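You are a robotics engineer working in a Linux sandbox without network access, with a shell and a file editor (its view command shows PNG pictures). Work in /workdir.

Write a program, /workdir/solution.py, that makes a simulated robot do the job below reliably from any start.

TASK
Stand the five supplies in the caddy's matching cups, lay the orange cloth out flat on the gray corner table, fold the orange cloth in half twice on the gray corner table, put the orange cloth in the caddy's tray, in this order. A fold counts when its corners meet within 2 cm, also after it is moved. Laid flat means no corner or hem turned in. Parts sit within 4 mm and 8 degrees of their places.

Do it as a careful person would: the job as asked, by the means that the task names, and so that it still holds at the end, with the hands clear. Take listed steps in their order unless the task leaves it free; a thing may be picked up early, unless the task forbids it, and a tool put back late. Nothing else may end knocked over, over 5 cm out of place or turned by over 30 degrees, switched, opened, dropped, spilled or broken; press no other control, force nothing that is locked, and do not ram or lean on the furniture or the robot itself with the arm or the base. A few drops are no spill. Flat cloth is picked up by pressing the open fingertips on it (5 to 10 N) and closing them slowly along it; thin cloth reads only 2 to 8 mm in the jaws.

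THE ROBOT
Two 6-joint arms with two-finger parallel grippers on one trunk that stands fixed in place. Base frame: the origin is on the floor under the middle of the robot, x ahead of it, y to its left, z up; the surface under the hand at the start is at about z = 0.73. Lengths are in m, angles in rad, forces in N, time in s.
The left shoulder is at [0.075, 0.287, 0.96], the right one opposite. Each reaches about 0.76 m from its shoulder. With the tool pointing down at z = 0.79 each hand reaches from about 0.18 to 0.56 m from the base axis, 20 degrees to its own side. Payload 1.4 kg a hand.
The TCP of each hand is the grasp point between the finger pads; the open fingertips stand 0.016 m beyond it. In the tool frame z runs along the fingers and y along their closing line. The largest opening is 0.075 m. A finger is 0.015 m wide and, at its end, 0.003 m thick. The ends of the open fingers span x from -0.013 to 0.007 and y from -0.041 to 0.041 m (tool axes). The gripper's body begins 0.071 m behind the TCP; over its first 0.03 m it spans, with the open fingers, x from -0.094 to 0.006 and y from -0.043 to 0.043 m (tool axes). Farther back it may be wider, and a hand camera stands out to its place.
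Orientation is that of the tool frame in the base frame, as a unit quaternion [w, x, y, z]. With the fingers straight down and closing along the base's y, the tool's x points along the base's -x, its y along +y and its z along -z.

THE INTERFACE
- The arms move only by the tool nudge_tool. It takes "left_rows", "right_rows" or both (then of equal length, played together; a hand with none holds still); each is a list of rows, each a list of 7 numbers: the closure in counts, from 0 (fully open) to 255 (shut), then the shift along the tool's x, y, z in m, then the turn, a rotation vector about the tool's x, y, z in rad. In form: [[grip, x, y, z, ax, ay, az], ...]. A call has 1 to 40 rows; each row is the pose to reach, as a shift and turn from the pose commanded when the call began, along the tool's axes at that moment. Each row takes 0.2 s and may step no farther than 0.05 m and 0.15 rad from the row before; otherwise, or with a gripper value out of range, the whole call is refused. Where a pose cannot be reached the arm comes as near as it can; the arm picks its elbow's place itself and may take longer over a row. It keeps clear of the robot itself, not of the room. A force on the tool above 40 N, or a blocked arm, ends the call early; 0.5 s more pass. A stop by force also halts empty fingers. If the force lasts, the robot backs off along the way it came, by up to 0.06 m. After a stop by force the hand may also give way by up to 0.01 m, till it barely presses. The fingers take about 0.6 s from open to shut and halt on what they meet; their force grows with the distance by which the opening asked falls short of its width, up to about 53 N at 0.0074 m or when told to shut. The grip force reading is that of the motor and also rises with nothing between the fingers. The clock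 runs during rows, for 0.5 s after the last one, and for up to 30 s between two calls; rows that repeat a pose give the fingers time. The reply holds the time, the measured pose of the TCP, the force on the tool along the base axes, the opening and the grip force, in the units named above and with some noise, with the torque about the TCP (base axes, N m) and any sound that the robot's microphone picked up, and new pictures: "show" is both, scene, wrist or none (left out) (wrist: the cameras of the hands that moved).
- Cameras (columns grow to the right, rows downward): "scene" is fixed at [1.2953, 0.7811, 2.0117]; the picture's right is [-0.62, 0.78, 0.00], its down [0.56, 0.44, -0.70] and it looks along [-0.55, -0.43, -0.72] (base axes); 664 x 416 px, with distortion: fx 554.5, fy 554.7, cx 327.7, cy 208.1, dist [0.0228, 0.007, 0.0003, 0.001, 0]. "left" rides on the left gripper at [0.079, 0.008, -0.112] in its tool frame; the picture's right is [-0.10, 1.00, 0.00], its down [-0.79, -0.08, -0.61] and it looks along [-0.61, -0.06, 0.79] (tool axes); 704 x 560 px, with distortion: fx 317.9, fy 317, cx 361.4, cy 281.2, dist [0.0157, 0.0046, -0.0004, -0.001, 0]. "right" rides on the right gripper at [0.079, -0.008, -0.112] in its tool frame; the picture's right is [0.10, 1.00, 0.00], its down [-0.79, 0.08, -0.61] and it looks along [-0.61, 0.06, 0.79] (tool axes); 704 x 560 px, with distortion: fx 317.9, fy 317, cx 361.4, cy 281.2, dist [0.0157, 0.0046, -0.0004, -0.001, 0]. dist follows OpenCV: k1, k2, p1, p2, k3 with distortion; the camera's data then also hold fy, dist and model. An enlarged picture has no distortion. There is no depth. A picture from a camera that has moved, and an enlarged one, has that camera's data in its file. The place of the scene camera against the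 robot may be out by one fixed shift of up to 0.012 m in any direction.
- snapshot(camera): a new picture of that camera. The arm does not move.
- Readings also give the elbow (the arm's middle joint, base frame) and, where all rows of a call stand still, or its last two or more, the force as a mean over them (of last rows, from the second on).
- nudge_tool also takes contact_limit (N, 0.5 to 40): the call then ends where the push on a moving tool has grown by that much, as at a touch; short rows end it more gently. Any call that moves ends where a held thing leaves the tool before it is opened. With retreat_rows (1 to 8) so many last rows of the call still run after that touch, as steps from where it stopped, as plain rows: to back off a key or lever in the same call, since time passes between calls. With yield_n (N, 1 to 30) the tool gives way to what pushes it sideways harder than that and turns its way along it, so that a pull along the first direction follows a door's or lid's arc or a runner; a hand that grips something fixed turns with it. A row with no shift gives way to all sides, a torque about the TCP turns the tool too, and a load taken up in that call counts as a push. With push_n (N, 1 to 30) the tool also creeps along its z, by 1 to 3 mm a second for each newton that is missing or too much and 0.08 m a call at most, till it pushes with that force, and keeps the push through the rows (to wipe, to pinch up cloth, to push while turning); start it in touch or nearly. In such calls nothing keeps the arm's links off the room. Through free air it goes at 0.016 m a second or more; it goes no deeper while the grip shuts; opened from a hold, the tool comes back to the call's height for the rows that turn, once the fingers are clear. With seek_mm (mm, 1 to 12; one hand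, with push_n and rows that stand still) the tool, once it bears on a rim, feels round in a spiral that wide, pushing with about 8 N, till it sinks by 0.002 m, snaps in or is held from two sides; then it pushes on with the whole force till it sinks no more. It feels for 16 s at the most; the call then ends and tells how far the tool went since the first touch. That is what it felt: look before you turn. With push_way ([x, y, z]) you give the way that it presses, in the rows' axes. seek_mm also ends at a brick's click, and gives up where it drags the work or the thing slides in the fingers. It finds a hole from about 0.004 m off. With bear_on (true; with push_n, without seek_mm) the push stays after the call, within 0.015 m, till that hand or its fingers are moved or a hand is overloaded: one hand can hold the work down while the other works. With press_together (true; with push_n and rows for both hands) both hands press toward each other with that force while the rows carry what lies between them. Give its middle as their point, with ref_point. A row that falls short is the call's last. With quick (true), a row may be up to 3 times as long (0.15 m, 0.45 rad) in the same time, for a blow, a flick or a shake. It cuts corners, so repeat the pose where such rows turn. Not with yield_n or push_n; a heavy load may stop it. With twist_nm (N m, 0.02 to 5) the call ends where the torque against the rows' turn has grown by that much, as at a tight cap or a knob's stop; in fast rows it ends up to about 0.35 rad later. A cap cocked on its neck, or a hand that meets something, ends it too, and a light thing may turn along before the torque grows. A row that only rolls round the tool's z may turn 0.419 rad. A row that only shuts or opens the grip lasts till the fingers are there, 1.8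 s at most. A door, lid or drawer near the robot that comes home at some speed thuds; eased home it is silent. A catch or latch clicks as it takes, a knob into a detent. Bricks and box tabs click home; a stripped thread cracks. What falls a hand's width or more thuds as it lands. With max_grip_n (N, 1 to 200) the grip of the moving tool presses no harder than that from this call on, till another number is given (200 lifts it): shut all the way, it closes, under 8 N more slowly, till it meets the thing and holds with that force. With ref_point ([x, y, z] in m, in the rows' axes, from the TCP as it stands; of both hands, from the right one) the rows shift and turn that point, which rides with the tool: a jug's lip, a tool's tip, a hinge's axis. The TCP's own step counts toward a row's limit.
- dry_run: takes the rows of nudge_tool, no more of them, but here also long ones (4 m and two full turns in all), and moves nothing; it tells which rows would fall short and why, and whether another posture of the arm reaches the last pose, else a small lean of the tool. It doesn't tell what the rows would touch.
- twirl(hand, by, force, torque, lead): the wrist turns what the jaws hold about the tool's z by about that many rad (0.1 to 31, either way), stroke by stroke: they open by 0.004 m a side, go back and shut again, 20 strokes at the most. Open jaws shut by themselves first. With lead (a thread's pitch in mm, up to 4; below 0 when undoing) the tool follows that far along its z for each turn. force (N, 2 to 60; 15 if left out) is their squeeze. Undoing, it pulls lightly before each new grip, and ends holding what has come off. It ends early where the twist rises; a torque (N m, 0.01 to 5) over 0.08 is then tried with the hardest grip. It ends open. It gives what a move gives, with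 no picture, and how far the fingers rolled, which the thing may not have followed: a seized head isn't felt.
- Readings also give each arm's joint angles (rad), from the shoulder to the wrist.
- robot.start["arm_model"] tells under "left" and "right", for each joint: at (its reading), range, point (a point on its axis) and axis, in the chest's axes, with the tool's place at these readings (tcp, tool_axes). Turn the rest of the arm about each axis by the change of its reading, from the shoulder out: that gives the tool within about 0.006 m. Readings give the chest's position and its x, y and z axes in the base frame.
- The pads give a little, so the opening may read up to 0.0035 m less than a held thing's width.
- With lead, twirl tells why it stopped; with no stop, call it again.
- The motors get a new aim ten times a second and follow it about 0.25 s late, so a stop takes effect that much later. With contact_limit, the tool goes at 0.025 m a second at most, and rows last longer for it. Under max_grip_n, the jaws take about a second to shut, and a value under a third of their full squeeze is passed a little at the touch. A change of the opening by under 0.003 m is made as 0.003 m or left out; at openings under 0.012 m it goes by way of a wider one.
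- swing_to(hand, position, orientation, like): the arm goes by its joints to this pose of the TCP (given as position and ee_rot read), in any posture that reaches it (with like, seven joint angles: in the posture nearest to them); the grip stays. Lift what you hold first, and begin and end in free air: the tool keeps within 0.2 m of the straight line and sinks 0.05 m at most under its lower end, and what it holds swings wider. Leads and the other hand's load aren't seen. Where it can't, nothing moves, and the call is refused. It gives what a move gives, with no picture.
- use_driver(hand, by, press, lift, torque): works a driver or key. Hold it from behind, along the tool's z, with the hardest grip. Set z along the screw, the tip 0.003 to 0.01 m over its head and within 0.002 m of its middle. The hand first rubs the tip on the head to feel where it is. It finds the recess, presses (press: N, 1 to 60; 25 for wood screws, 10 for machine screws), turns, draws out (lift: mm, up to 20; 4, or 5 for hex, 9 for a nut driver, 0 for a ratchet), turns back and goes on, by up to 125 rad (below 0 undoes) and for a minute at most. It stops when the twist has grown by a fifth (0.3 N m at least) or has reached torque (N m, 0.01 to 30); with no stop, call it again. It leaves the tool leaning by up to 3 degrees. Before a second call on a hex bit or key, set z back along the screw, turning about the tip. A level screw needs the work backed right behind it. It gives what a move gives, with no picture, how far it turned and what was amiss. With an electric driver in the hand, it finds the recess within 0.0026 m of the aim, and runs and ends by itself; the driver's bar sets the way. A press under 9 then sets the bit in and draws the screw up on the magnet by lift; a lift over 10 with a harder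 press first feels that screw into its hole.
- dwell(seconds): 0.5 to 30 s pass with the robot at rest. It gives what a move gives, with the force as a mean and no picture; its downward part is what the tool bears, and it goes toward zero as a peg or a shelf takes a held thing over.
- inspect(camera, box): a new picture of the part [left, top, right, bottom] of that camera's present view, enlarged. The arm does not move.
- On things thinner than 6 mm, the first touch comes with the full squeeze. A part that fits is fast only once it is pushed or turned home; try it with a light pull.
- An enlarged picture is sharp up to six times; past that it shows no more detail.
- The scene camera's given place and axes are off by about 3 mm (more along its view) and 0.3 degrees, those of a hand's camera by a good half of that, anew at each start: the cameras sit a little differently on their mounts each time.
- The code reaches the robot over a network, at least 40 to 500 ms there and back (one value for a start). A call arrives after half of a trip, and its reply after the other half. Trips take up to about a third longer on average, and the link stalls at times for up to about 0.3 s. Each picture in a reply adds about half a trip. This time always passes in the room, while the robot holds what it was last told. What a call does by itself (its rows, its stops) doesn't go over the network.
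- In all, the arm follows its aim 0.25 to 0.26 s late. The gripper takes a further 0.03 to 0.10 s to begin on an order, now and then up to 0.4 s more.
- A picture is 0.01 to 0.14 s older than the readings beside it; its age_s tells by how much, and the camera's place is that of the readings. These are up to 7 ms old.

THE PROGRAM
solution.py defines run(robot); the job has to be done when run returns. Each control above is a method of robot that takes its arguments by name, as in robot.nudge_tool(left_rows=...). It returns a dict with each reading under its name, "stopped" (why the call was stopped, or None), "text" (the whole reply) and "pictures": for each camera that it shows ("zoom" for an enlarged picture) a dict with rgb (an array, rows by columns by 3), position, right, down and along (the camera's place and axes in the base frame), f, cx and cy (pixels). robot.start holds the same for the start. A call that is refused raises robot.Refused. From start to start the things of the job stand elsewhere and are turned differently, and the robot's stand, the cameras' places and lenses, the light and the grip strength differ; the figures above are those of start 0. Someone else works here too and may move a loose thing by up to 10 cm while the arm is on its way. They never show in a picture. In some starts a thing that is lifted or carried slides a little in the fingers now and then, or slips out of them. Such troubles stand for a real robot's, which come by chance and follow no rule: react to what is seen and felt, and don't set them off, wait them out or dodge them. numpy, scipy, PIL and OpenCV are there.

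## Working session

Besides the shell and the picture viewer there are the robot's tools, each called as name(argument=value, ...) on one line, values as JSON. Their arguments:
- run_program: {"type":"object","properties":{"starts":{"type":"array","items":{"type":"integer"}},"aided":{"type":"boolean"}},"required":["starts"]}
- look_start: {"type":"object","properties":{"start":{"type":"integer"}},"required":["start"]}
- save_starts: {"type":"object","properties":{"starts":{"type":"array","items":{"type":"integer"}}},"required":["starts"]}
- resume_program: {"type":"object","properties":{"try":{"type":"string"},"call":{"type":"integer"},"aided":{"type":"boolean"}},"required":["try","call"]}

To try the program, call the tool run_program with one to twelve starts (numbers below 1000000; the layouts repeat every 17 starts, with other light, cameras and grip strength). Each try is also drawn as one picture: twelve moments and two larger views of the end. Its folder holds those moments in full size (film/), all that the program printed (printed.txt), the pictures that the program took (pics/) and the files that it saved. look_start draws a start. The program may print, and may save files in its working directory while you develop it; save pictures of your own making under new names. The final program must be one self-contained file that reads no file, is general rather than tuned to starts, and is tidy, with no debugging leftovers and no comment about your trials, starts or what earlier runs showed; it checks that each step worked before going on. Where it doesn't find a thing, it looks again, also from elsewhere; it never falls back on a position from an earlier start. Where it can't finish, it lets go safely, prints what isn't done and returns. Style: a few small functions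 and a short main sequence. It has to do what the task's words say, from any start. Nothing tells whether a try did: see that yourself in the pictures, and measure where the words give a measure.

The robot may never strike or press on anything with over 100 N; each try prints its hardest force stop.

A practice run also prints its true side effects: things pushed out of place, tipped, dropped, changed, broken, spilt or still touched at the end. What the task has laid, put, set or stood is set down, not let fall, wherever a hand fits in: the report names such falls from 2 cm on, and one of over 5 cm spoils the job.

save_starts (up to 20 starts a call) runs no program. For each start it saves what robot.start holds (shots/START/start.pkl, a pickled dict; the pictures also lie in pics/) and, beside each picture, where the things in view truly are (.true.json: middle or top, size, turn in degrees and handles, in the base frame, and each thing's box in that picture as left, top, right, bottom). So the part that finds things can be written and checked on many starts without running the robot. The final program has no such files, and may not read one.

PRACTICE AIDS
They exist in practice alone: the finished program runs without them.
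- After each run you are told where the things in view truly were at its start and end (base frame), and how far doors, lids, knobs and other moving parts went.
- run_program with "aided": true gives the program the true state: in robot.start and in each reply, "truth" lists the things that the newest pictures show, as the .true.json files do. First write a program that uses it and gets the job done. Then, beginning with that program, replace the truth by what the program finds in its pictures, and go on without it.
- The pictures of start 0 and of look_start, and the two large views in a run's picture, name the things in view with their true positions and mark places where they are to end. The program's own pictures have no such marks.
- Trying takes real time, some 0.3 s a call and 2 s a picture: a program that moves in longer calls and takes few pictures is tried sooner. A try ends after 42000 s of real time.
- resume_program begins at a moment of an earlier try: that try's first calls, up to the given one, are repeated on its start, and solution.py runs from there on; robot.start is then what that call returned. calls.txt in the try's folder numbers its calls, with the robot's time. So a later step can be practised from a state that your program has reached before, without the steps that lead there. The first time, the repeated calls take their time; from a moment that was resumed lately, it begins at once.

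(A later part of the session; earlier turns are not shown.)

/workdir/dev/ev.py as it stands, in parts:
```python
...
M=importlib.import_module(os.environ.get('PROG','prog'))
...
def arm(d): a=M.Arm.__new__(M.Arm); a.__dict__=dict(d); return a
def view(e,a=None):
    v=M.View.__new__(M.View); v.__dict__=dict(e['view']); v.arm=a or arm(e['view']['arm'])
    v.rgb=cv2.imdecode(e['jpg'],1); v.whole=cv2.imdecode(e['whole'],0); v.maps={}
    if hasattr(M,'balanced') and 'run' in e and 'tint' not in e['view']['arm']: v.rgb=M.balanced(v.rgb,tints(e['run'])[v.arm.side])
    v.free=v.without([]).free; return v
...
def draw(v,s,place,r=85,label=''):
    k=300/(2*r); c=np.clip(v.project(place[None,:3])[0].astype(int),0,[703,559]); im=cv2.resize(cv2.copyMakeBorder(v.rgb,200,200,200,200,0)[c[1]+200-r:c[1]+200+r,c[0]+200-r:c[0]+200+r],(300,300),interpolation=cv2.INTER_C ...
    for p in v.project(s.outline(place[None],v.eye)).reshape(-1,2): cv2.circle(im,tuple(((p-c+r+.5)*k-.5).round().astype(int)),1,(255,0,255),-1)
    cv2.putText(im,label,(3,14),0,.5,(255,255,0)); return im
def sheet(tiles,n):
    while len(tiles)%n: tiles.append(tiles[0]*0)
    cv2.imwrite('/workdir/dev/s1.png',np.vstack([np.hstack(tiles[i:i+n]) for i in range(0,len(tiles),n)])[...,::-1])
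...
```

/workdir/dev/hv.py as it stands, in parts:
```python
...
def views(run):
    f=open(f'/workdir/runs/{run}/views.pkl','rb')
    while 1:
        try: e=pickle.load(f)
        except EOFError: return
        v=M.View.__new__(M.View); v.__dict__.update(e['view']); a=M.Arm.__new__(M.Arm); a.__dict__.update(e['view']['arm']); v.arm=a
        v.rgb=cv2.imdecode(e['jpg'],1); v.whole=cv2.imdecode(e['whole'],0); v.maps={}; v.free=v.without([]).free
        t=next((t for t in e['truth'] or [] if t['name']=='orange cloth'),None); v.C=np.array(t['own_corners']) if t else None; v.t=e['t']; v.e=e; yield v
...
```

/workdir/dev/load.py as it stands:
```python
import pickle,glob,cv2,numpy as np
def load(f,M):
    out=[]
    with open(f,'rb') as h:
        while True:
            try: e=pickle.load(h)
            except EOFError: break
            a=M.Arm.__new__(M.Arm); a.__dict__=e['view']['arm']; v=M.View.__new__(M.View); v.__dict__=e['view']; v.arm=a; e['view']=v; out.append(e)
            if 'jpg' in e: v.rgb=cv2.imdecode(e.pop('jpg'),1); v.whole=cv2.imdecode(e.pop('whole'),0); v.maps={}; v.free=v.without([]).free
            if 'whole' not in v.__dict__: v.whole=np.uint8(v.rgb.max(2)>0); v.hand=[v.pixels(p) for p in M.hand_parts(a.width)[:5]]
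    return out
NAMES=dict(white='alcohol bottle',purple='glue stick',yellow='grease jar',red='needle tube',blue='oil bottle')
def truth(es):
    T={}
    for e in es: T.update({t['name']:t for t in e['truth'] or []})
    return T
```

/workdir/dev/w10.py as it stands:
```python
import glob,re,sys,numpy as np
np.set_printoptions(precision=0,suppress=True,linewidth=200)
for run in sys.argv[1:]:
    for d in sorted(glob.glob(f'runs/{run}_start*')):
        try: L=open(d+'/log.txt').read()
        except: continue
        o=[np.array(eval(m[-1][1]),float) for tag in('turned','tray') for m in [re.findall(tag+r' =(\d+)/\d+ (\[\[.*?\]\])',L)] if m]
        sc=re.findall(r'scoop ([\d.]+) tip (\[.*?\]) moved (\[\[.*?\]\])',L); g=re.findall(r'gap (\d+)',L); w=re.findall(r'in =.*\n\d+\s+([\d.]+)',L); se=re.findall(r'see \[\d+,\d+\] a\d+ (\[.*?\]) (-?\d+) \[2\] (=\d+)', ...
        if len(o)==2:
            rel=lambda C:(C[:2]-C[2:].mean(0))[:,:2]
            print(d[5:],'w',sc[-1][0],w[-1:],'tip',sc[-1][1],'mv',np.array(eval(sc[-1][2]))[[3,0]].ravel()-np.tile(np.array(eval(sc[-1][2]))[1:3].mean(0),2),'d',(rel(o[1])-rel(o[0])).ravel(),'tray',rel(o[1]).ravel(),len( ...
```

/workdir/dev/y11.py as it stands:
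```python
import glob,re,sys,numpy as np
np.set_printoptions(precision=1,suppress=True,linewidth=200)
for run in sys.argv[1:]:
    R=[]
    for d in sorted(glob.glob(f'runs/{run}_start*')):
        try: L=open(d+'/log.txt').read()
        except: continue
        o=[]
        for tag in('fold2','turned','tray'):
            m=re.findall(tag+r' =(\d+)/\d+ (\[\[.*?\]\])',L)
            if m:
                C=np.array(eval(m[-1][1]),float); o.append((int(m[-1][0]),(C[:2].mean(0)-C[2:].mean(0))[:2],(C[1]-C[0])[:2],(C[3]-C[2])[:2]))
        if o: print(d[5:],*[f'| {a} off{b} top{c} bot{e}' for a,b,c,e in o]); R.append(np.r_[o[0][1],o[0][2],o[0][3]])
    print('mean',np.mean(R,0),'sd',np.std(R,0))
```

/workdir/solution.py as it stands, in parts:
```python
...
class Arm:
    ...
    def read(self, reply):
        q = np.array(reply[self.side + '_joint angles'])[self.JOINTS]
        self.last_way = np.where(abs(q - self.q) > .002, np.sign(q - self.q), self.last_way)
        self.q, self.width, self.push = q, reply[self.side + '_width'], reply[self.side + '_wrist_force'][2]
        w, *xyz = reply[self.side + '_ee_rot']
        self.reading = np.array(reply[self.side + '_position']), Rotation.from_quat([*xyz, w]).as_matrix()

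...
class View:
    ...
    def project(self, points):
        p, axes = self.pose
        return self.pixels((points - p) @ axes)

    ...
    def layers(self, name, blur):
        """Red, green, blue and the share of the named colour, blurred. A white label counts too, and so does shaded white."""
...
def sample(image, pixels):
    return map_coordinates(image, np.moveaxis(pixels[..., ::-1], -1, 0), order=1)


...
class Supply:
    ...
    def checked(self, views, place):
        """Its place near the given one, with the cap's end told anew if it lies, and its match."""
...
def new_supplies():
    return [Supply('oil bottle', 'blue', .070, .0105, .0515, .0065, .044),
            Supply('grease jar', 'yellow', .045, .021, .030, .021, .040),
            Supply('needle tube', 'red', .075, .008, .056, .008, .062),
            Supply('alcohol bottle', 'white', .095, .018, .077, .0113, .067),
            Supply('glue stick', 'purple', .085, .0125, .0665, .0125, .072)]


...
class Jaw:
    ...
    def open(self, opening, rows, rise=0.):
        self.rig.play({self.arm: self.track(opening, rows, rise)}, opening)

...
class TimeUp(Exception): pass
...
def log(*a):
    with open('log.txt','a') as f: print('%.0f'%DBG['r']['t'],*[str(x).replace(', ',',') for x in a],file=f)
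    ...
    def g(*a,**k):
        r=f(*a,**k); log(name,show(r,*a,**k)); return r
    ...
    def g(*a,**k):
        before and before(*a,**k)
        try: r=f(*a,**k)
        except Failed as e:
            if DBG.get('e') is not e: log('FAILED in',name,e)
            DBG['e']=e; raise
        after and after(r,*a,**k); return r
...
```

run_program(starts=[652,657,656,663,5040,5023], aided=true)

```text
start 652: the program ran to its end; ended at 439 s after 290 calls; force stops 0; side effects: none; picture: runs/050_start652/film.png
truly, at the start (base frame, m): green caddy middle [0.414, -0.076, 0.742], turned -111.0 degrees; alcohol bottle middle [0.546, -0.496, 0.748], turned 86.0 degrees; glue stick middle [0.226, -0.506, 0.772], turned -94.0 degrees; grease jar middle [0.313, -0.508, 0.757], turned 144.0 degrees; needle tube middle [0.361, -0.42, 0.773], turned -90.0 degrees; oil bottle middle [0.436, -0.38, 0.771], turned -90.0 degrees; orange cloth middle [0.576, 0.319, 0.731], its own corners [[0.451, 0.501, 0.731], [0.396, 0.204, 0.731], [0.694, 0.144, 0.731], [0.748, 0.441, 0.733]], 100% lying open; gray corner table top [0.491, -0.12, 0.73], turned -90.0 degrees; caddy's tray top [0.381, -0.064, 0.734], turned -111.0 degrees; supplies board middle [0.361, -0.42, 0.736], turned -90.0 degrees; teal t-shirt middle [0.564, -0.625, 0.772], its own corners (two of the hem, then the upper outer ends) [[0.469, -0.635, 0.732], [0.586, -0.613, 0.731], [0.47, -0.7, 0.74], [0.488, -0.562, 0.733]], the middle of its top edge [0.648, -0.678, 0.74], 11% lying open
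truly, at the end (base frame, m): green caddy middle [0.414, -0.076, 0.742], turned -111.0 degrees; alcohol bottle middle [0.546, -0.496, 0.748], turned 86.0 degrees; glue stick middle [0.226, -0.506, 0.772], turned -94.0 degrees; grease jar middle [0.313, -0.508, 0.757], turned 144.0 degrees; needle tube middle [0.361, -0.42, 0.773], turned -90.0 degrees; oil bottle middle [0.436, -0.38, 0.771], turned -90.0 degrees; orange cloth middle [0.376, -0.069, 0.739], its own corners [[0.316, 0.014, 0.735], [0.331, 0.021, 0.735], [0.331, 0.025, 0.736], [0.341, 0.017, 0.738]], 28% lying open; gray corner table top [0.491, -0.12, 0.73], turned -90.0 degrees; caddy's tray top [0.381, -0.064, 0.734], turned -111.0 degrees; supplies board middle [0.361, -0.42, 0.736], turned -90.0 degrees; teal t-shirt middle [0.564, -0.625, 0.772], its own corners (two of the hem, then the upper outer ends) [[0.469, -0.635, 0.732], [0.586, -0.613, 0.731], [0.47, -0.7, 0.74], [0.488, -0.562, 0.733]], the middle of its top edge [0.648, -0.678, 0.74], 11% lying open
Done.

start 657: the program ran to its end; ended at 451 s after 265 calls; force stops 0; side effects: none; picture: runs/050_start657/film.png
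truly, at the start (base frame, m): green caddy middle [0.324, -0.187, 0.742], turned -94.0 degrees; alcohol bottle middle [0.369, -0.512, 0.783], turned -86.0 degrees; glue stick middle [0.241, -0.617, 0.743], turned 4.0 degrees; grease jar middle [0.341, -0.571, 0.756], turned -36.0 degrees; needle tube middle [0.292, -0.477, 0.773], turned -86.0 degrees; oil bottle middle [0.428, -0.473, 0.765], turned 171.0 degrees; orange cloth middle [0.436, 0.296, 0.731], its own corners [[0.289, 0.461, 0.731], [0.272, 0.16, 0.731], [0.575, 0.137, 0.731], [0.591, 0.439, 0.733]], 100% lying open; gray corner table top [0.42, -0.191, 0.73], turned -90.0 degrees; caddy's tray top [0.289, -0.185, 0.734], turned -94.0 degrees; supplies board middle [0.292, -0.477, 0.736], turned -86.0 degrees; teal t-shirt middle [0.493, -0.696, 0.772], its own corners (two of the hem, then the upper outer ends) [[0.398, -0.706, 0.732], [0.515, -0.683, 0.731], [0.399, -0.77, 0.74], [0.417, -0.633, 0.733]], the middle of its top edge [0.577, -0.749, 0.74], 11% lying open
truly, at the end (base frame, m): green caddy middle [0.324, -0.187, 0.742], turned -94.0 degrees; alcohol bottle middle [0.369, -0.512, 0.783], turned -86.0 degrees; glue stick middle [0.241, -0.617, 0.743], turned 4.0 degrees; grease jar middle [0.341, -0.571, 0.756], turned -36.0 degrees; needle tube middle [0.292, -0.477, 0.773], turned -86.0 degrees; oil bottle middle [0.428, -0.473, 0.765], turned 171.0 degrees; orange cloth middle [0.282, -0.186, 0.739], its own corners [[0.198, -0.13, 0.735], [0.208, -0.119, 0.735], [0.206, -0.114, 0.736], [0.222, -0.116, 0.738]], 28% lying open; gray corner table top [0.42, -0.191, 0.73], turned -90.0 degrees; caddy's tray top [0.289, -0.185, 0.734], turned -94.0 degrees; supplies board middle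 [0.292, -0.477, 0.736], turned -86.0 degrees; teal t-shirt middle [0.493, -0.696, 0.772], its own corners (two of the hem, then the upper outer ends) [[0.398, -0.706, 0.732], [0.515, -0.683, 0.731], [0.399, -0.77, 0.74], [0.417, -0.633, 0.733]], the middle of its top edge [0.577, -0.749, 0.74], 11% lying open
Done.

start 656: the program ran to its end; ended at 825 s after 545 calls; force stops 0; side effects: none; picture: runs/050_start656/film.png
truly, at the start (base frame, m): green caddy middle [0.381, -0.235, 0.742], turned -94.0 degrees; alcohol bottle middle [0.399, -0.608, 0.748], turned 179.0 degrees; glue stick middle [0.19, -0.554, 0.772], turned 122.0 degrees; grease jar middle [0.282, -0.534, 0.758], turned 28.0 degrees; needle tube middle [0.325, -0.455, 0.773], turned -90.0 degrees; oil bottle middle [0.452, -0.471, 0.765], turned 20.0 degrees; orange cloth middle [0.47, 0.351, 0.731], its own corners [[0.298, 0.491, 0.731], [0.33, 0.19, 0.731], [0.633, 0.217, 0.731], [0.6, 0.517, 0.733]], 100% lying open; gray corner table top [0.456, -0.156, 0.73], turned -90.0 degrees; caddy's tray top [0.346, -0.233, 0.734], turned -94.0 degrees; supplies board middle [0.325, -0.455, 0.736], turned -90.0 degrees; teal t-shirt middle [0.529, -0.661, 0.772], its own corners (two of the hem, then the upper outer ends) [[0.434, -0.671, 0.732], [0.55, -0.648, 0.731], [0.434, -0.735, 0.74], [0.452, -0.597, 0.733]], the middle of its top edge [0.613, -0.713, 0.74], 11% lying open
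truly, at the end (base frame, m): green caddy middle [0.381, -0.235, 0.742], turned -94.0 degrees; alcohol bottle middle [0.488, -0.16, 0.781], turned -164.0 degrees; glue stick middle [0.484, -0.205, 0.776], turned 131.0 degrees; grease jar middle [0.481, -0.254, 0.756], turned -5.0 degrees; needle tube middle [0.478, -0.299, 0.771], turned 45.0 degrees; oil bottle middle [0.475, -0.333, 0.769], turned 12.0 degrees; orange cloth middle [0.346, -0.234, 0.739], its own corners [[0.282, -0.155, 0.738], [0.28, -0.16, 0.735], [0.278, -0.157, 0.737], [0.291, -0.154, 0.738]], 28% lying open; gray corner table top [0.456, -0.156, 0.73], turned -90.0 degrees; caddy's tray top [0.346, -0.233, 0.734], turned -94.0 degrees; supplies board middle [0.323, -0.453, 0.736], turned -91.0 degrees; teal t-shirt middle [0.529, -0.661, 0.771], its own corners (two of the hem, then the upper outer ends) [[0.434, -0.671, 0.732], [0.55, -0.648, 0.731], [0.434, -0.735, 0.74], [0.452, -0.597, 0.732]], the middle of its top edge [0.613, -0.713, 0.74], 11% lying open
Done.

start 663: the program ran to its end; ended at 871 s after 580 calls; force stops 0; side effects: none; picture: runs/050_start663/film.png
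truly, at the start (base frame, m): green caddy middle [0.383, -0.144, 0.742], turned -97.0 degrees; alcohol bottle middle [0.412, -0.538, 0.748], turned -1.0 degrees; glue stick middle [0.354, -0.466, 0.778], turned -104.0 degrees; grease jar middle [0.279, -0.436, 0.758], turned -84.0 degrees; needle tube middle [0.349, -0.388, 0.773], turned -84.0 degrees; oil bottle middle [0.42, -0.341, 0.771], turned -84.0 degrees; orange cloth middle [0.554, 0.382, 0.731], its own corners [[0.41, 0.551, 0.731], [0.387, 0.249, 0.731], [0.689, 0.22, 0.731], [0.709, 0.519, 0.714]], 100% lying open; gray corner table top [0.456, -0.085, 0.73], turned -90.0 degrees; caddy's tray top [0.348, -0.14, 0.734], turned -97.0 degrees; supplies board middle [0.349, -0.388, 0.736], turned -84.0 degrees; teal t-shirt middle [0.529, -0.59, 0.772], its own corners (two of the hem, then the upper outer ends) [[0.434, -0.6, 0.732], [0.55, -0.577, 0.731], [0.434, -0.664, 0.74], [0.452, -0.527, 0.733]], the middle of its top edge [0.613, -0.642, 0.74], 11% lying open
truly, at the end (base frame, m): green caddy middle [0.384, -0.144, 0.742], turned -97.0 degrees; alcohol bottle middle [0.495, -0.074, 0.781], turned -22.0 degrees; glue stick middle [0.49, -0.119, 0.776], turned -79.0 degrees; grease jar middle [0.483, -0.168, 0.756], turned -30.0 degrees; needle tube middle [0.479, -0.213, 0.771], turned -5.0 degrees; oil bottle middle [0.475, -0.246, 0.769], turned -81.0 degrees; orange cloth middle [0.349, -0.147, 0.739], its own corners [[0.293, -0.057, 0.737], [0.299, -0.062, 0.735], [0.3, -0.059, 0.736], [0.304, -0.059, 0.738]], 27% lying open; gray corner table top [0.456, -0.085, 0.73], turned -90.0 degrees; caddy's tray top [0.349, -0.139, 0.734], turned -97.0 degrees; supplies board middle [0.347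, -0.386, 0.736], turned -85.0 degrees; teal t-shirt middle [0.526, -0.589, 0.769], its own corners (two of the hem, then the upper outer ends) [[0.433, -0.601, 0.732], [0.55, -0.577, 0.731], [0.434, -0.666, 0.74], [0.452, -0.527, 0.731]], the middle of its top edge [0.613, -0.642, 0.74], 12% lying open
Done.

start 5040: the program ran to its end; ended at 949 s after 547 calls; force stops 0; side effects: none; picture: runs/050_start5040/film.png
truly, at the start (base frame, m): green caddy middle [0.349, -0.195, 0.742], turned -96.0 degrees; alcohol bottle middle [0.386, -0.565, 0.783], turned 32.0 degrees; glue stick middle [0.22, -0.447, 0.778], turned -90.0 degrees; grease jar middle [0.182, -0.56, 0.758], turned 28.0 degrees; needle tube middle [0.295, -0.487, 0.773], turned -90.0 degrees; oil bottle middle [0.295, -0.611, 0.74], turned 4.0 degrees; orange cloth middle [0.526, 0.305, 0.73], its own corners [[0.389, 0.48, 0.731], [0.354, 0.179, 0.731], [0.655, 0.138, 0.731], [0.662, 0.41, 0.674]], 100% lying open; gray corner table top [0.42, -0.191, 0.73], turned -90.0 degrees; caddy's tray top [0.315, -0.191, 0.734], turned -96.0 degrees; supplies board middle [0.295, -0.487, 0.736], turned -90.0 degrees; teal t-shirt middle [0.493, -0.696, 0.772], its own corners (two of the hem, then the upper outer ends) [[0.398, -0.706, 0.732], [0.515, -0.683, 0.731], [0.399, -0.77, 0.74], [0.417, -0.633, 0.733]], the middle of its top edge [0.577, -0.749, 0.74], 11% lying open
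truly, at the end (base frame, m): green caddy middle [0.349, -0.198, 0.742], turned -97.0 degrees; alcohol bottle middle [0.461, -0.128, 0.781], turned 78.0 degrees; glue stick middle [0.455, -0.174, 0.776], turned -137.0 degrees; grease jar middle [0.448, -0.223, 0.756], turned 79.0 degrees; needle tube middle [0.444, -0.267, 0.771], turned -148.0 degrees; oil bottle middle [0.439, -0.301, 0.769], turned -155.0 degrees; orange cloth middle [0.31, -0.197, 0.739], its own corners [[0.247, -0.115, 0.738], [0.248, -0.12, 0.735], [0.247, -0.112, 0.736], [0.26, -0.116, 0.738]], 28% lying open; gray corner table top [0.42, -0.191, 0.73], turned -90.0 degrees; caddy's tray top [0.315, -0.194, 0.734], turned -97.0 degrees; supplies board middle [0.294, -0.486, 0.736], turned -90.0 degrees; teal t-shirt middle [0.493, -0.696, 0.772], its own corners (two of the hem, then the upper outer ends) [[0.398, -0.706, 0.732], [0.515, -0.683, 0.731], [0.399, -0.77, 0.74], [0.417, -0.633, 0.733]], the middle of its top edge [0.577, -0.749, 0.74], 11% lying open
Done.

start 5023: the program ran to its end; ended at 1300 s after 817 calls; force stops 0; side effects: bed cloth is still touched; picture: runs/050_start5023/film.png
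truly, at the start (base frame, m): green caddy middle [0.349, -0.195, 0.742], turned -96.0 degrees; alcohol bottle middle [0.386, -0.565, 0.783], turned 32.0 degrees; glue stick middle [0.22, -0.447, 0.778], turned -90.0 degrees; grease jar middle [0.182, -0.56, 0.758], turned 28.0 degrees; needle tube middle [0.295, -0.487, 0.773], turned -90.0 degrees; oil bottle middle [0.295, -0.611, 0.74], turned 4.0 degrees; orange cloth middle [0.526, 0.305, 0.73], its own corners [[0.389, 0.48, 0.731], [0.354, 0.179, 0.731], [0.655, 0.138, 0.731], [0.662, 0.41, 0.674]], 100% lying open; gray corner table top [0.42, -0.191, 0.73], turned -90.0 degrees; caddy's tray top [0.315, -0.191, 0.734], turned -96.0 degrees; supplies board middle [0.295, -0.487, 0.736], turned -90.0 degrees; teal t-shirt middle [0.493, -0.696, 0.772], its own corners (two of the hem, then the upper outer ends) [[0.398, -0.706, 0.732], [0.515, -0.683, 0.731], [0.399, -0.77, 0.74], [0.417, -0.633, 0.733]], the middle of its top edge [0.577, -0.749, 0.74], 11% lying open
truly, at the end (base frame, m): green caddy middle [0.349, -0.195, 0.742], turned -96.0 degrees; alcohol bottle middle [0.386, -0.565, 0.783], turned 32.0 degrees; glue stick middle [0.22, -0.447, 0.778], turned -90.0 degrees; grease jar middle [0.182, -0.56, 0.758], turned 28.0 degrees; needle tube middle [0.295, -0.487, 0.773], turned -90.0 degrees; oil bottle middle [0.295, -0.611, 0.74], turned 4.0 degrees; orange cloth middle [0.371, 0.252, 0.743], its own corners [[0.316, 0.336, 0.734], [0.317, 0.334, 0.731], [0.318, 0.339, 0.732], [0.325, 0.335, 0.734]], 25% lying open; gray corner table top [0.42, -0.191, 0.73], turned -90.0 degrees; caddy's tray top [0.315, -0.191, 0.734], turned -96.0 degrees
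time up
```

```bash
cd /workdir; python dev/y11.py 050 | cut -c1-260; for n in 652 657; do echo == $n; cut -c1-250 runs/050_start$n/log.txt; done; echo == 5023; cut -c1-200 runs/050_start5023/log.txt | head -30
```

```text
050_start5023 | 11 off[ 2.5 -5. ] top[-3.  9.] bot[6. 1.] | 10 off[ 2.5 -0.5] top[-10.   0.] bot[1. 5.]
050_start5040 | 20 off[  2.  -13.5] top[-3. 11.] bot[5. 0.] | 15 off[ 8.5 -3.5] top[-12.   0.] bot[1. 5.] | 13 off[6.5 0.5] top[-14.   1.] bot[-1.  8.]
050_start652 | 18 off[-1.5 -8.5] top[-6. 18.] bot[ 3. -1.] | 20 off[ 4.5 -5. ] top[-20.   1.] bot[1. 3.] | 25 off[-2.5 -7.5] top[-25.  -3.] bot[0. 4.]
050_start656 | 14 off[ 5. -8.] top[-5.  8.] bot[3. 2.] | 13 off[8.5 2.5] top[-10.  -1.] bot[-1.  4.] | 13 off[7.5 5. ] top[-9. -1.] bot[-2.  3.]
050_start657 | 20 off[  0.5 -13.5] top[-3. 12.] bot[2. 1.] | 18 off[ 9.5 -5.5] top[-17.   2.] bot[0. 3.] | 27 off[ 4.  -6.5] top[-24. -14.] bot[-2.  5.]
050_start663 | 10 off[ 3.  -0.5] top[-5. 10.] bot[5. 1.] | 11 off[-2.5  1.5] top[-12.   0.] bot[1. 5.] | 11 off[-1.   2.5] top[-11.   2.] bot[1. 3.]
mean [ 1.9 -8.2 -4.2 11.3  4.   0.7] sd [2.  4.6 1.2 3.2 1.4 0.9]
== 652
53 see [313,310] a90 [574,319] -11 [0] 
74 see [312,308] a90 [420,268] -9 [0] 
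74 OK lay_flat
97   no hem ends right
111   pinched l [135,128] 3.5
111  took [2.2,2.2] [370,300]
120  laid [2.2,2.2] r4 r8 r12 r12 r8
121  held [[2,3],[12,5]]
139 see [152,312] a43 [450,276] 0 [1] [[2,4],[11,5]]
139 OK fold_once
165 see [306,159] a45 [374,175] -11 [1] [[-3,2],[-2,14]]
188 see [308,155] a45 [529,287] -2 [1] [[-3,1],[-4,13]]
211   gap 17
223 FAILED in shut the fingers missed the cloth
223 SET FREE [0.4,29.9]
239 see [305,155] a45 [538,270] 5 [1] [[-3,0],[-5,12]]
263   gap 14
276  scoop 1.8 tip [-1,-12,23] moved [[3,-28],[-1,2],[-1,2],[3,-29]] r11 r4
300  traced tip [416,285,7] -3 A [[-21,14,23],[-30,27,7]]
305  clamped [1.8,2.5] yaw 10 flap [32,23] span [-3,-119,26] A [[-16,7,19],[-11,27,15]] l6 l6
310   aim far [472,311] skew 3 go [133,-17] h 102 T [[7,28,17],[5,9,21]] ci [[0,1],[-4,3],[0,0],None,[2,-3],[1,-1],[3,-2],[3,1],[2,3],None,[2,0],[-2,-1]] [1.8,2.5] 
314   aim far [473,312] skew 4 go [55,-2] h 50 T [[8,27,15],[7,8,19]] ci [[-1,0]] [1.8,2.5] 
318   aim far [473,314] skew 5 go [25,3] h 26 T [[7,27,15],[7,8,19]] ci [[-1,1]] [1.8,2.5] 
327   aim far [475,318] skew 11 go [21,5] h 26 T [[4,25,15],[8,6,19]] ci [[-1,1]] [22.3,2.5] 
329   aim far [475,318] skew 12 go [4,2] h 24 T [[11,25,14],[8,6,18]] ci [[-1,2]] [22.3,2.5] 
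330   aim far [474,318] skew 11 go [-1,0] h 24 T [[10,25,15],[8,6,19]] ci [[-2,1]] [22.3,2.5] 
330   opening h 24 B [[30,29],[33,29]] T [[10,25,15],[8,6,19]]
333   opened [[33,12,4],[27,29,3],[30,29,1],[33,28,2]]
340 fold2 =18/18 [[2,-13,4],[-4,5,3],[-1,5,1],[2,4,2]] top 27
344 see [151,179] a25 [416,221] 11 [2] =18/18
344 OK fold_again
365 see [165,152] a24 [377,268] -14 [2] =20/20
365 turned =20/20 [[12,-3,4],[-8,-2,3],[-3,1,1],[-2,4,2]] top 26
394   gap 22
407  scoop 2.5 tip [-3,-14,23] moved [[2,-38],[5,-34],[6,-35],[5,-34]] r4
422 in =25/25 [[11,-2,8],[-14,-5,5],[1,2,5],[1,6,6]] top 29
422    2.5 
429 tray =25/25 [[11,-2,8],[-14,-5,5],[1,2,5],[1,6,6]] top 29
429  K [-59,-77,6]
436 OK put_in_tray
== 657
66 see [313,308] a90 [434,293] -4 [0] 
88 see [310,308] a89 [406,227] -8 [0] 
88 OK lay_flat
114   pinched r [132,133] 0.1
130   pinched l [137,137] 2.1
130  took [2.1,2.1] [300,300]
140  laid [2.1,2.1] r4 r4 l4
142  held [[0,3],[6,4]]
162 see [158,307] a44 [453,229] 2 [1] [[0,3],[6,4]]
162 OK fold_once
192 see [304,158] a45 [375,143] -2 [1] [[-3,0],[-4,6]]
217 see [311,160] a45 [540,289] -9 [1] [[-3,0],[-3,7]]
246   gap 29
262  scoop 2.4 tip [-2,-16,22] moved [[1,-54],[-5,6],[-6,7],[2,-53]] 
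292  traced tip [415,302,8] -2 A [[-15,19,22],[-20,30,12]]
299  clamped [2.4,2.4] yaw 1 flap [33,21] span [-3,-97,26] A [[-12,16,17],[-14,26,16]] l11 l6
305   aim far [467,321] skew 7 go [134,-13] h 101 T [[5,17,19],[1,28,22]] ci [[-5,1],[-7,1],[-2,0],[-5,1],[2,-3],[6,-1],[1,-2],[8,0],[-2,2],None,[-3,1],None] [2.4,2.4] 
309   aim far [472,329] skew 7 go [57,5] h 51 T [[7,17,17],[4,28,20]] ci [[-1,-4]] [2.4,2.4] 
312   aim far [471,329] skew 8 go [28,4] h 26 T [[7,17,17],[3,28,20]] ci [[-1,-5]] [2.4,2.4] 
322   aim far [471,334] skew 12 go [8,5] h 25 T [[6,16,16],[3,27,20]] ci [[-2,-3]] [22.0,2.4] r6
324   aim far [471,333] skew 12 go [4,1] h 25 T [[7,15,16],[3,26,19]] ci [[-2,-4]] [22.0,2.4] 
327   aim far [471,334] skew 12 go [-1,1] h 25 T [[7,16,16],[3,27,19]] ci [[-2,-3]] [22.0,2.4] 
327   opening h 25 B [[30,38],[32,39]] T [[7,16,16],[3,27,19]]
330   opened [[33,19,4],[30,31,4],[30,38,1],[32,39,2]]
337 MOVE lr fell short
337 fold2 =20/20 [[2,-13,4],[-1,-1,4],[-1,6,1],[1,7,2]] top 23
341 see [154,174] a25 [413,238] 10 [2] =20/20
341 OK fold_again
365 see [163,149] a23 [373,290] -13 [2] =18/18
365 turned =18/18 [[13,-4,4],[-4,-2,5],[-5,1,1],[-5,4,2]] top 23
397   gap 19
412  scoop 2.8 tip [-3,-12,26] moved [[9,-30],[10,-29],[10,-28],[10,-28]] 
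432 in =27/27 [[14,4,8],[-10,-10,6],[-1,1,5],[-3,6,6]] top 31
432    2.8 r6 r11 r11
440 tray =27/27 [[14,4,8],[-10,-10,5],[-1,1,5],[-3,6,6]] top 29
440  K [-61,-85,6]
448 OK put_in_tray
== 5023
74 survey [('blue',0),('yellow',1),('red',1),('white',1),('purple',1)]
90 take ('yellow',False,0.0583,[0.3])
128 survey [('blue',0),('yellow',1),('red',1),('white',1),('purple',1)]
135 take ('yellow',False,0.058,[0.4])
173 survey [('blue',0),('yellow',1),('red',1),('white',1),('purple',1)]
180 take ('yellow',False,0.0583,[0.4])
218 survey [('blue',0),('yellow',1),('red',1),('white',1),('purple',1)]
226 take ('yellow',False,0.058,[0.4])
264 survey [('blue',0),('yellow',1),('red',1),('white',1),('purple',1)]
271 take ('yellow',False,0.0577,[0.4])
310 survey [('blue',0),('yellow',1),('red',1),('white',1),('purple',1)]
318 take ('yellow',False,0.0583,[0.4])
356 survey [('blue',0),('yellow',1),('red',1),('white',1),('purple',1)]
363 take ('yellow',False,0.0577,[0.4])
401 survey [('blue',0),('yellow',1),('red',1),('white',1),('purple',1)]
408 take ('yellow',False,0.0577,[0.4])
434 survey [('blue',0),('yellow',1),('red',1),('white',1),('purple',1)]
441 take ('yellow',False,0.058,[0.4])
479 survey [('blue',0),('yellow',1),('red',1),('white',1),('purple',1)]
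487 take ('yellow',False,0.0577,[0.5])
536 survey [('blue',0),('yellow',1),('red',1),('white',1),('purple',1)]
545 take ('yellow',False,0.0577,[0.5])
582 survey [('blue',0),('yellow',1),('red',1),('white',1),('purple',1)]
590 take ('yellow',False,0.0577,[0.4])
628 survey [('blue',0),('yellow',1),('red',1),('white',1),('purple',1)]
635 take ('yellow',False,0.0583,[0.4])
672 survey [('blue',0),('yellow',1),('red',1),('white',1),('purple',1)]
679 take ('yellow',False,0.0577,[0.4])
718 survey [('blue',0),('yellow',1),('red',1),('white',1),('purple',1)]
725 take ('yellow',False,0.058,[0.5])
```

```bash
cd /workdir; python dev/w10.py 050; for n in 656 663 5040 5023; do grep -E "clamped|opening|opened|fold2 =|turned =| scoop|see.*\[1\]" runs/050_start$n/log.txt | tail -7 | cut -c1-170;  grep "aim far" runs/050_start$n/log.txt | tail -1; done; python - <<'E'
import cv2,numpy as np,glob
T=[]
for n in 657,652,656,5040:
    for tag in 'fold2','turned','scoop','in','tray':
        f=sorted(glob.glob(f'runs/050_start{n}/z*_{tag}.jpg'))[-1]; im=cv2.resize(cv2.imread(f),(320,200),interpolation=cv2.INTER_AREA); cv2.putText(im,f'{n} {tag}',(3,14),0,.5,(0,255,255)); T.append(im)
cv2.imwrite('dev/s1.png',np.vstack([np.hstack(T[i:i+5]) for i in range(0,len(T),5)]))
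E
```

```text
050_start5040 w 2.4 ['2.0'] tip [-4,-13,25] mv [0. 0. 0. 0.] d [-1.  4. -3.  4.] tray [14.  0. -0.  1.] 2
050_start652 w 2.5 ['2.5'] tip [-3,-14,23] mv [-0.  0. -4. -4.] d [ -4.  -0. -10.  -4.] tray [ 10.  -6. -15.  -9.] 2
050_start656 w 2.5 ['2.5'] tip [-1,-13,24] mv [-0.  0. -0.  0.] d [-2.  2. -0.  2.] tray [12.  6.  3.  4.] 2
050_start657 w 2.8 ['2.8'] tip [-3,-12,26] mv [ 0.  0. -1. -2.] d [-2.  7. -9. -9.] tray [ 16.   0.  -8. -14.] 2
050_start663 w 9.0 ['3.9'] tip [-3,-13,22] mv [-0.  0. -2.  0.] d [1. 0. 2. 2.] tray [ 4.  2. -6.  4.] 2
647  scoop 2.5 tip [-1,-8,27] moved [[-4,-47],[-9,3],[-10,3],[-4,-49]] 
678  clamped [2.5,2.5] yaw 7 flap [36,23] span [-3,-91,24] A [[-8,25,20],[-14,33,15]] l6 l6
706   opening h 25 B [[32,36],[35,38]] T [[19,25,16],[12,34,22]]
709   opened [[41,25,4],[36,33,5],[32,36,1],[35,38,3]]
716 fold2 =14/14 [[5,-8,4],[0,0,5],[-4,3,1],[-1,5,3]] top 29
742 turned =13/13 [[9,2,4],[-1,1,5],[-4,-3,1],[-5,1,3]] top 29
787  scoop 2.5 tip [-1,-13,24] moved [[7,-24],[8,-25],[7,-24],[7,-24]] 
706   aim far [461,326] skew 9 go [0,-2] h 25 T [[19,25,16],[12,34,22]] ci [[-1,-1]] [22.3,2.5] 
688  scoop 2.3 tip [0,-11,27] moved [[1,-34],[-4,4],[-3,3],[0,-36]] 
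723  clamped [2.3,2.3] yaw 3 flap [32,22] span [-4,-104,23] A [[-14,18,19],[-17,26,18]] l6
751   opening h 24 B [[30,26],[35,27]] T [[11,17,21],[10,25,26]]
754   opened [[37,21,4],[33,31,4],[30,26,1],[34,27,2]]
761 fold2 =10/10 [[4,-5,4],[-1,5,4],[-4,0,1],[1,1,2]] top 32
788 turned =11/11 [[5,1,4],[-7,1,4],[1,-3,1],[2,2,2]] top 32
833  scoop 9.0 tip [-3,-13,22] moved [[6,-31],[8,-31],[7,-31],[7,-31]] 
751   aim far [462,340] skew 11 go [1,-1] h 24 T [[11,17,21],[10,25,26]] ci [[-2,5]] [21.6,2.3] 
736  scoop 2.4 tip [-2,-10,23] moved [[0,-43],[-5,3],[-5,3],[-1,-45]] 
778  clamped [2.4,2.4] yaw 4 flap [33,21] span [0,-97,22] A [[-5,26,13],[-10,34,11]] l6 l6
812   opening h 24 B [[40,40],[45,40]] T [[15,25,14],[13,34,19]]
816   opened [[46,21,4],[43,32,5],[40,40,1],[45,40,2]]
824 fold2 =20/19 [[2,-12,4],[-1,-1,5],[-4,7,1],[1,7,2]] top 25
854 turned =15/15 [[10,-2,4],[-2,-2,5],[-5,-1,1],[-4,4,2]] top 25
906  scoop 2.4 tip [-4,-13,25] moved [[5,-30],[5,-30],[5,-30],[5,-30]] 
812   aim far [463,327] skew 7 go [2,1] h 24 T [[14,25,14],[13,34,19]] ci [[-9,-5]] [22.1,2.4] 
1147  scoop 2.8 tip [-1,-12,26] moved [[3,-40],[-1,3],[-1,4],[3,-39]] 
1183  clamped [2.8,2.5] yaw 5 flap [32,22] span [-1,-100,22] A [[-4,25,16],[-10,33,13]] 
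1212   opening h 26 B [[32,34],[38,35]] T [[18,25,15],[12,33,20]]
1216   opened [[39,25,4],[36,34,4],[32,34,1],[38,35,2]]
1222 fold2 =11/11 [[3,-7,4],[0,2,4],[-4,2,1],[2,3,2]] top 28
1249 turned =10/10 [[6,0,4],[-4,0,4],[-2,-2,1],[-1,3,2]] top 28
1294  scoop 2.8 tip [-2,-12,25] moved [[7,-32],[7,-32],[7,-32],[7,-32]] 
1212   aim far [469,331] skew 8 go [0,-1] h 26 T [[18,25,15],[11,33,20]] ci [[-5,-2]] [22.3,2.5] 
```

View /workdir/dev/s1.png

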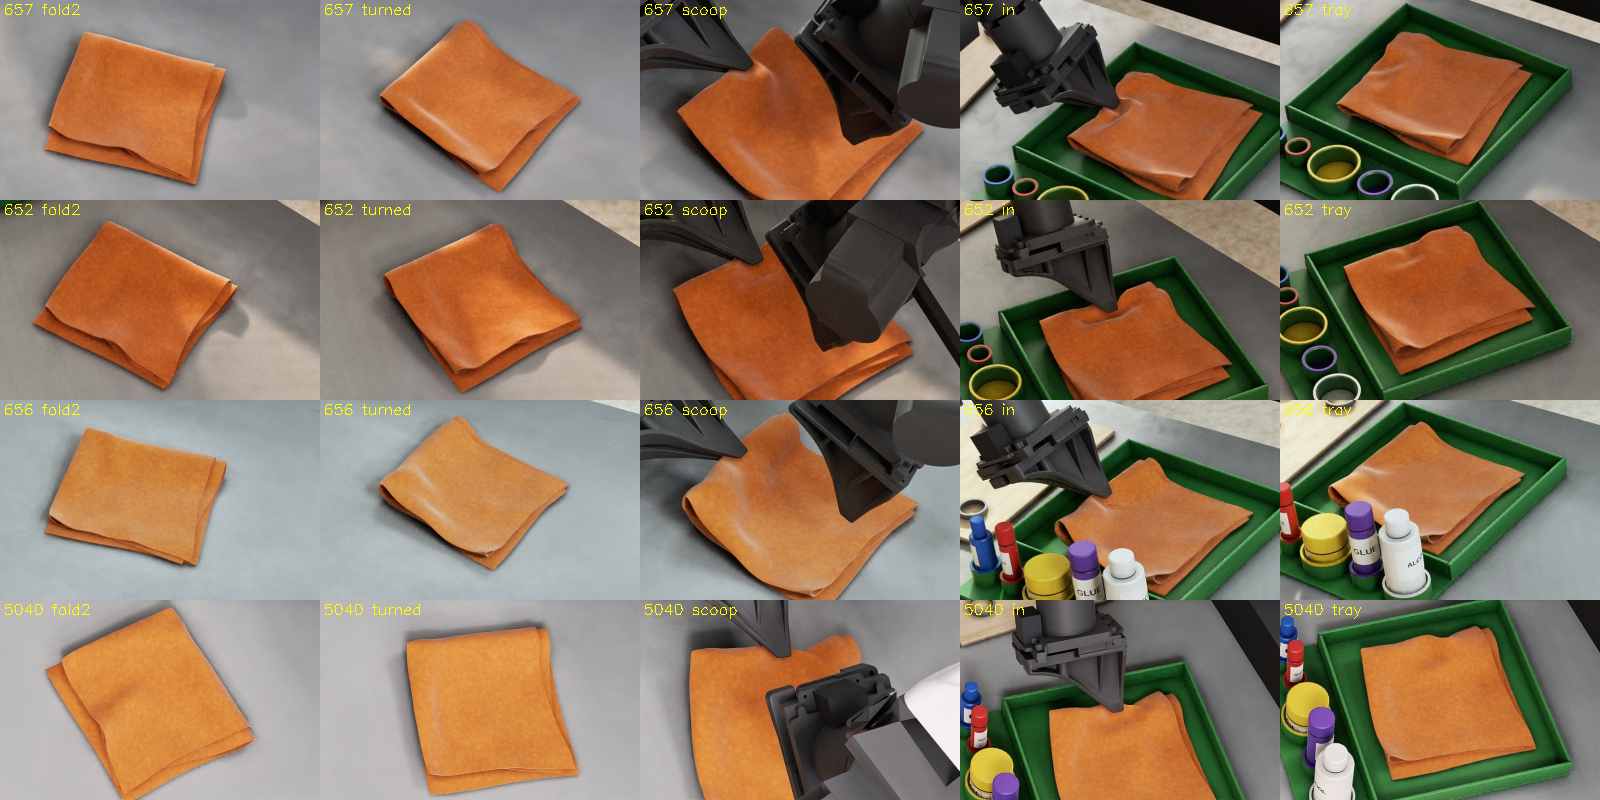

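```bash
cd /workdir; cat > dev/w11.py <<'E'
import glob,re,sys,numpy as np
np.set_printoptions(precision=2,suppress=True,linewidth=200)
R=[]
for run in sys.argv[1:]:
    for d in sorted(glob.glob(f'runs/{run}_start*')):
        L=open(d+'/log.txt').read(); g=lambda p:re.findall(p,L)[-1]
        try:
            flap,span=map(eval,g(r'flap (\[.*?\]) span (\[.*?\])')); B,T=map(lambda s:np.array(eval(s),float),g(r'opening h \d+ B (\[\[.*?\]\]) T (\[\[.*?\]\])')); O=np.array(eval(g(r'opened (\[\[.*\]\])')),float)
            far,skew,go,ci=g(r'aim far (\[.*?\]) skew (-?\d+) go (\[.*?\]).*ci (\[.*\]) \['); F=np.array(eval(g(r'fold2 =\S+ (\[\[.*?\]\])')),float); f1=eval(g(r'see.*\[1\] (\[\[.*\]\])'))
        except IndexError: continue
        land={'045':None}; off=(F[:2].mean(0)-F[2:].mean(0))[:2]; ci=eval(ci)[-1] or [0,0]; pin=re.findall(r'pinched l \[(\d+),(\d+)\] (\S+)',L); pin=[float(x) for x in pin[-1]] if pin else [np.nan]*3
        top=B.mean(0)+off
        R.append([int(d[5:8]),*flap,span[1],float(skew),*top,*ci,*eval(go),*off,*T[:,:2].mean(0),f1[1][1],F[1,1]-F[0,1],pin[0]-pin[1],pin[2],*B.mean(0)]); print(d[5:],*[f'{x:.0f}' for x in R[-1][1:]])
R=np.array(R); np.save('dev/w11.npy',R)
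print('flapx flapy span skew topx topy cix ciy gox goy offx offy Tx Ty f1 sep pinchdiff pinchoff Bx By')
E
python dev/w11.py 045 050; grep -n "LANDING" -A3 runs/045_start629/solution.py | head -12; cd dev; python - <<'E'
from ev import *
def raw(f):
    out=[]
    with open(f,'rb') as h:
        while len(out)<24:
            try: out.append(pickle.load(h))
            except EOFError: break
    return out
es=raw('../runs/050_start5023/views.pkl'); T=[]
for e in es:
    if 60<e['t']<140:
        v=view(e); s=M.new_supplies()[1]; P=np.r_[.182,-.56,.758,0,0,1]; 
        if not M.sample(v.free,v.project(P[None,:3]))[0]: continue
        p,m=s.checked([v],P); T.append(draw(v,s,p,70,'%d %.2f'%(e['t'],m[0]))); w=copy.copy(v); w.rgb=np.uint8(np.dstack([v.layers('yellow',1.5)[...,3]]*3)*255); T.append(draw(w,s,p,70)); c=v.project(p[None,:3]+[0,0,.022])[0].astype(int); print(e['t'],v.rgb[c[1],c[0]],v.arm.tint)
sheet(T[:12],4)
E
```

```text
045_start629 33 21 -79 6 28 40 2 4 1 0 -5 8 6 32 6 13 2 0 32 32
045_start638 32 25 -97 8 36 34 -2 0 0 -1 2 0 14 30 6 12 6 3 34 34
045_start642 33 21 -95 8 35 28 3 2 1 -1 4 0 6 22 5 14 1 3 32 28
045_start643 33 22 -93 10 42 40 -7 -15 1 -2 2 -6 14 39 4 11 4 1 40 46
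045_start644 33 22 -95 8 38 30 -9 2 0 -2 -4 2 18 28 2 9 3 1 42 29
045_start645 32 21 -94 8 39 32 -6 -5 1 -1 -2 -3 13 27 6 12 2 -0 40 35
045_start646 32 24 -100 12 28 28 1 7 1 -2 -0 4 10 21 4 13 5 3 29 25
045_start647 32 18 -107 12 35 17 -1 7 3 -1 0 -1 8 8 5 11 -5 4 35 18
045_start648 33 22 -103 9 40 28 -7 -1 0 0 -2 -2 19 27 1 9 -1 4 41 30
045_start649 31 22 -91 20 27 29 -3 -2 -1 -1 4 -10 9 25 6 14 -3 2 22 40
045_start650 33 25 -95 14 26 41 0 -5 0 -2 -2 0 10 34 6 10 2 2 28 41
045_start651 33 22 -100 9 33 32 2 -6 0 -2 0 -2 6 28 5 9 2 1 32 34
050_start5023 32 22 -100 8 38 30 -5 -2 0 -1 2 -5 15 29 4 9 1 0 35 34
050_start5040 33 21 -97 7 44 26 -9 -5 2 1 2 -14 14 30 3 11 1 2 42 40
050_start652 32 23 -119 11 30 20 -2 1 -1 0 -2 -8 9 16 12 18 7 4 32 29
050_start656 36 23 -91 9 38 29 -1 -1 0 -2 5 -8 16 30 4 8 8 2 34 37
050_start657 33 21 -97 12 32 25 -2 -3 -1 1 0 -14 5 22 7 12 0 2 31 38
050_start663 32 22 -104 11 36 26 -2 5 1 -1 3 -0 10 21 3 10 4 5 32 26
flapx flapy span skew topx topy cix ciy gox goy offx offy Tx Ty f1 sep pinchdiff pinchoff Bx By
1508:    LANDING = np.array([[.01, .007, 0],  # how much farther than it lies in the jaws the corner falls from the fingertip,
1509-                        [-.053, .021, 0],  # how that changes with the strip's skew,
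1510-                        [-.16, .34, 0]])  # and with the slack between the hands
1511-
--
1585:        return self.far - self.flap - [1, self.skew, slack] @ self.LANDING
1586-
1587-    def turn_over(self):
1588-        """Draws the strip toward the robot, which straightens it and brings its far end in reach, then folds it over."""
69.1 [241 227 155] [1.06 1.   0.93]
74.4 [246 228 139] [1.06 1.   0.93]
89.6 [247 229 136] [1.06 1.   0.93]
99.4 [255 245 161] [1.06 1.   0.93]
105.0 [250 231 140] [1.06 1.   0.93]
110.0 [253 237 171] [1.06 1.   0.93]
122.2 [242 228 156] [1.06 1.   0.93]
127.5 [252 234 141] [1.06 1.   0.93]
134.9 [247 229 134] [1.06 1.   0.93]
```

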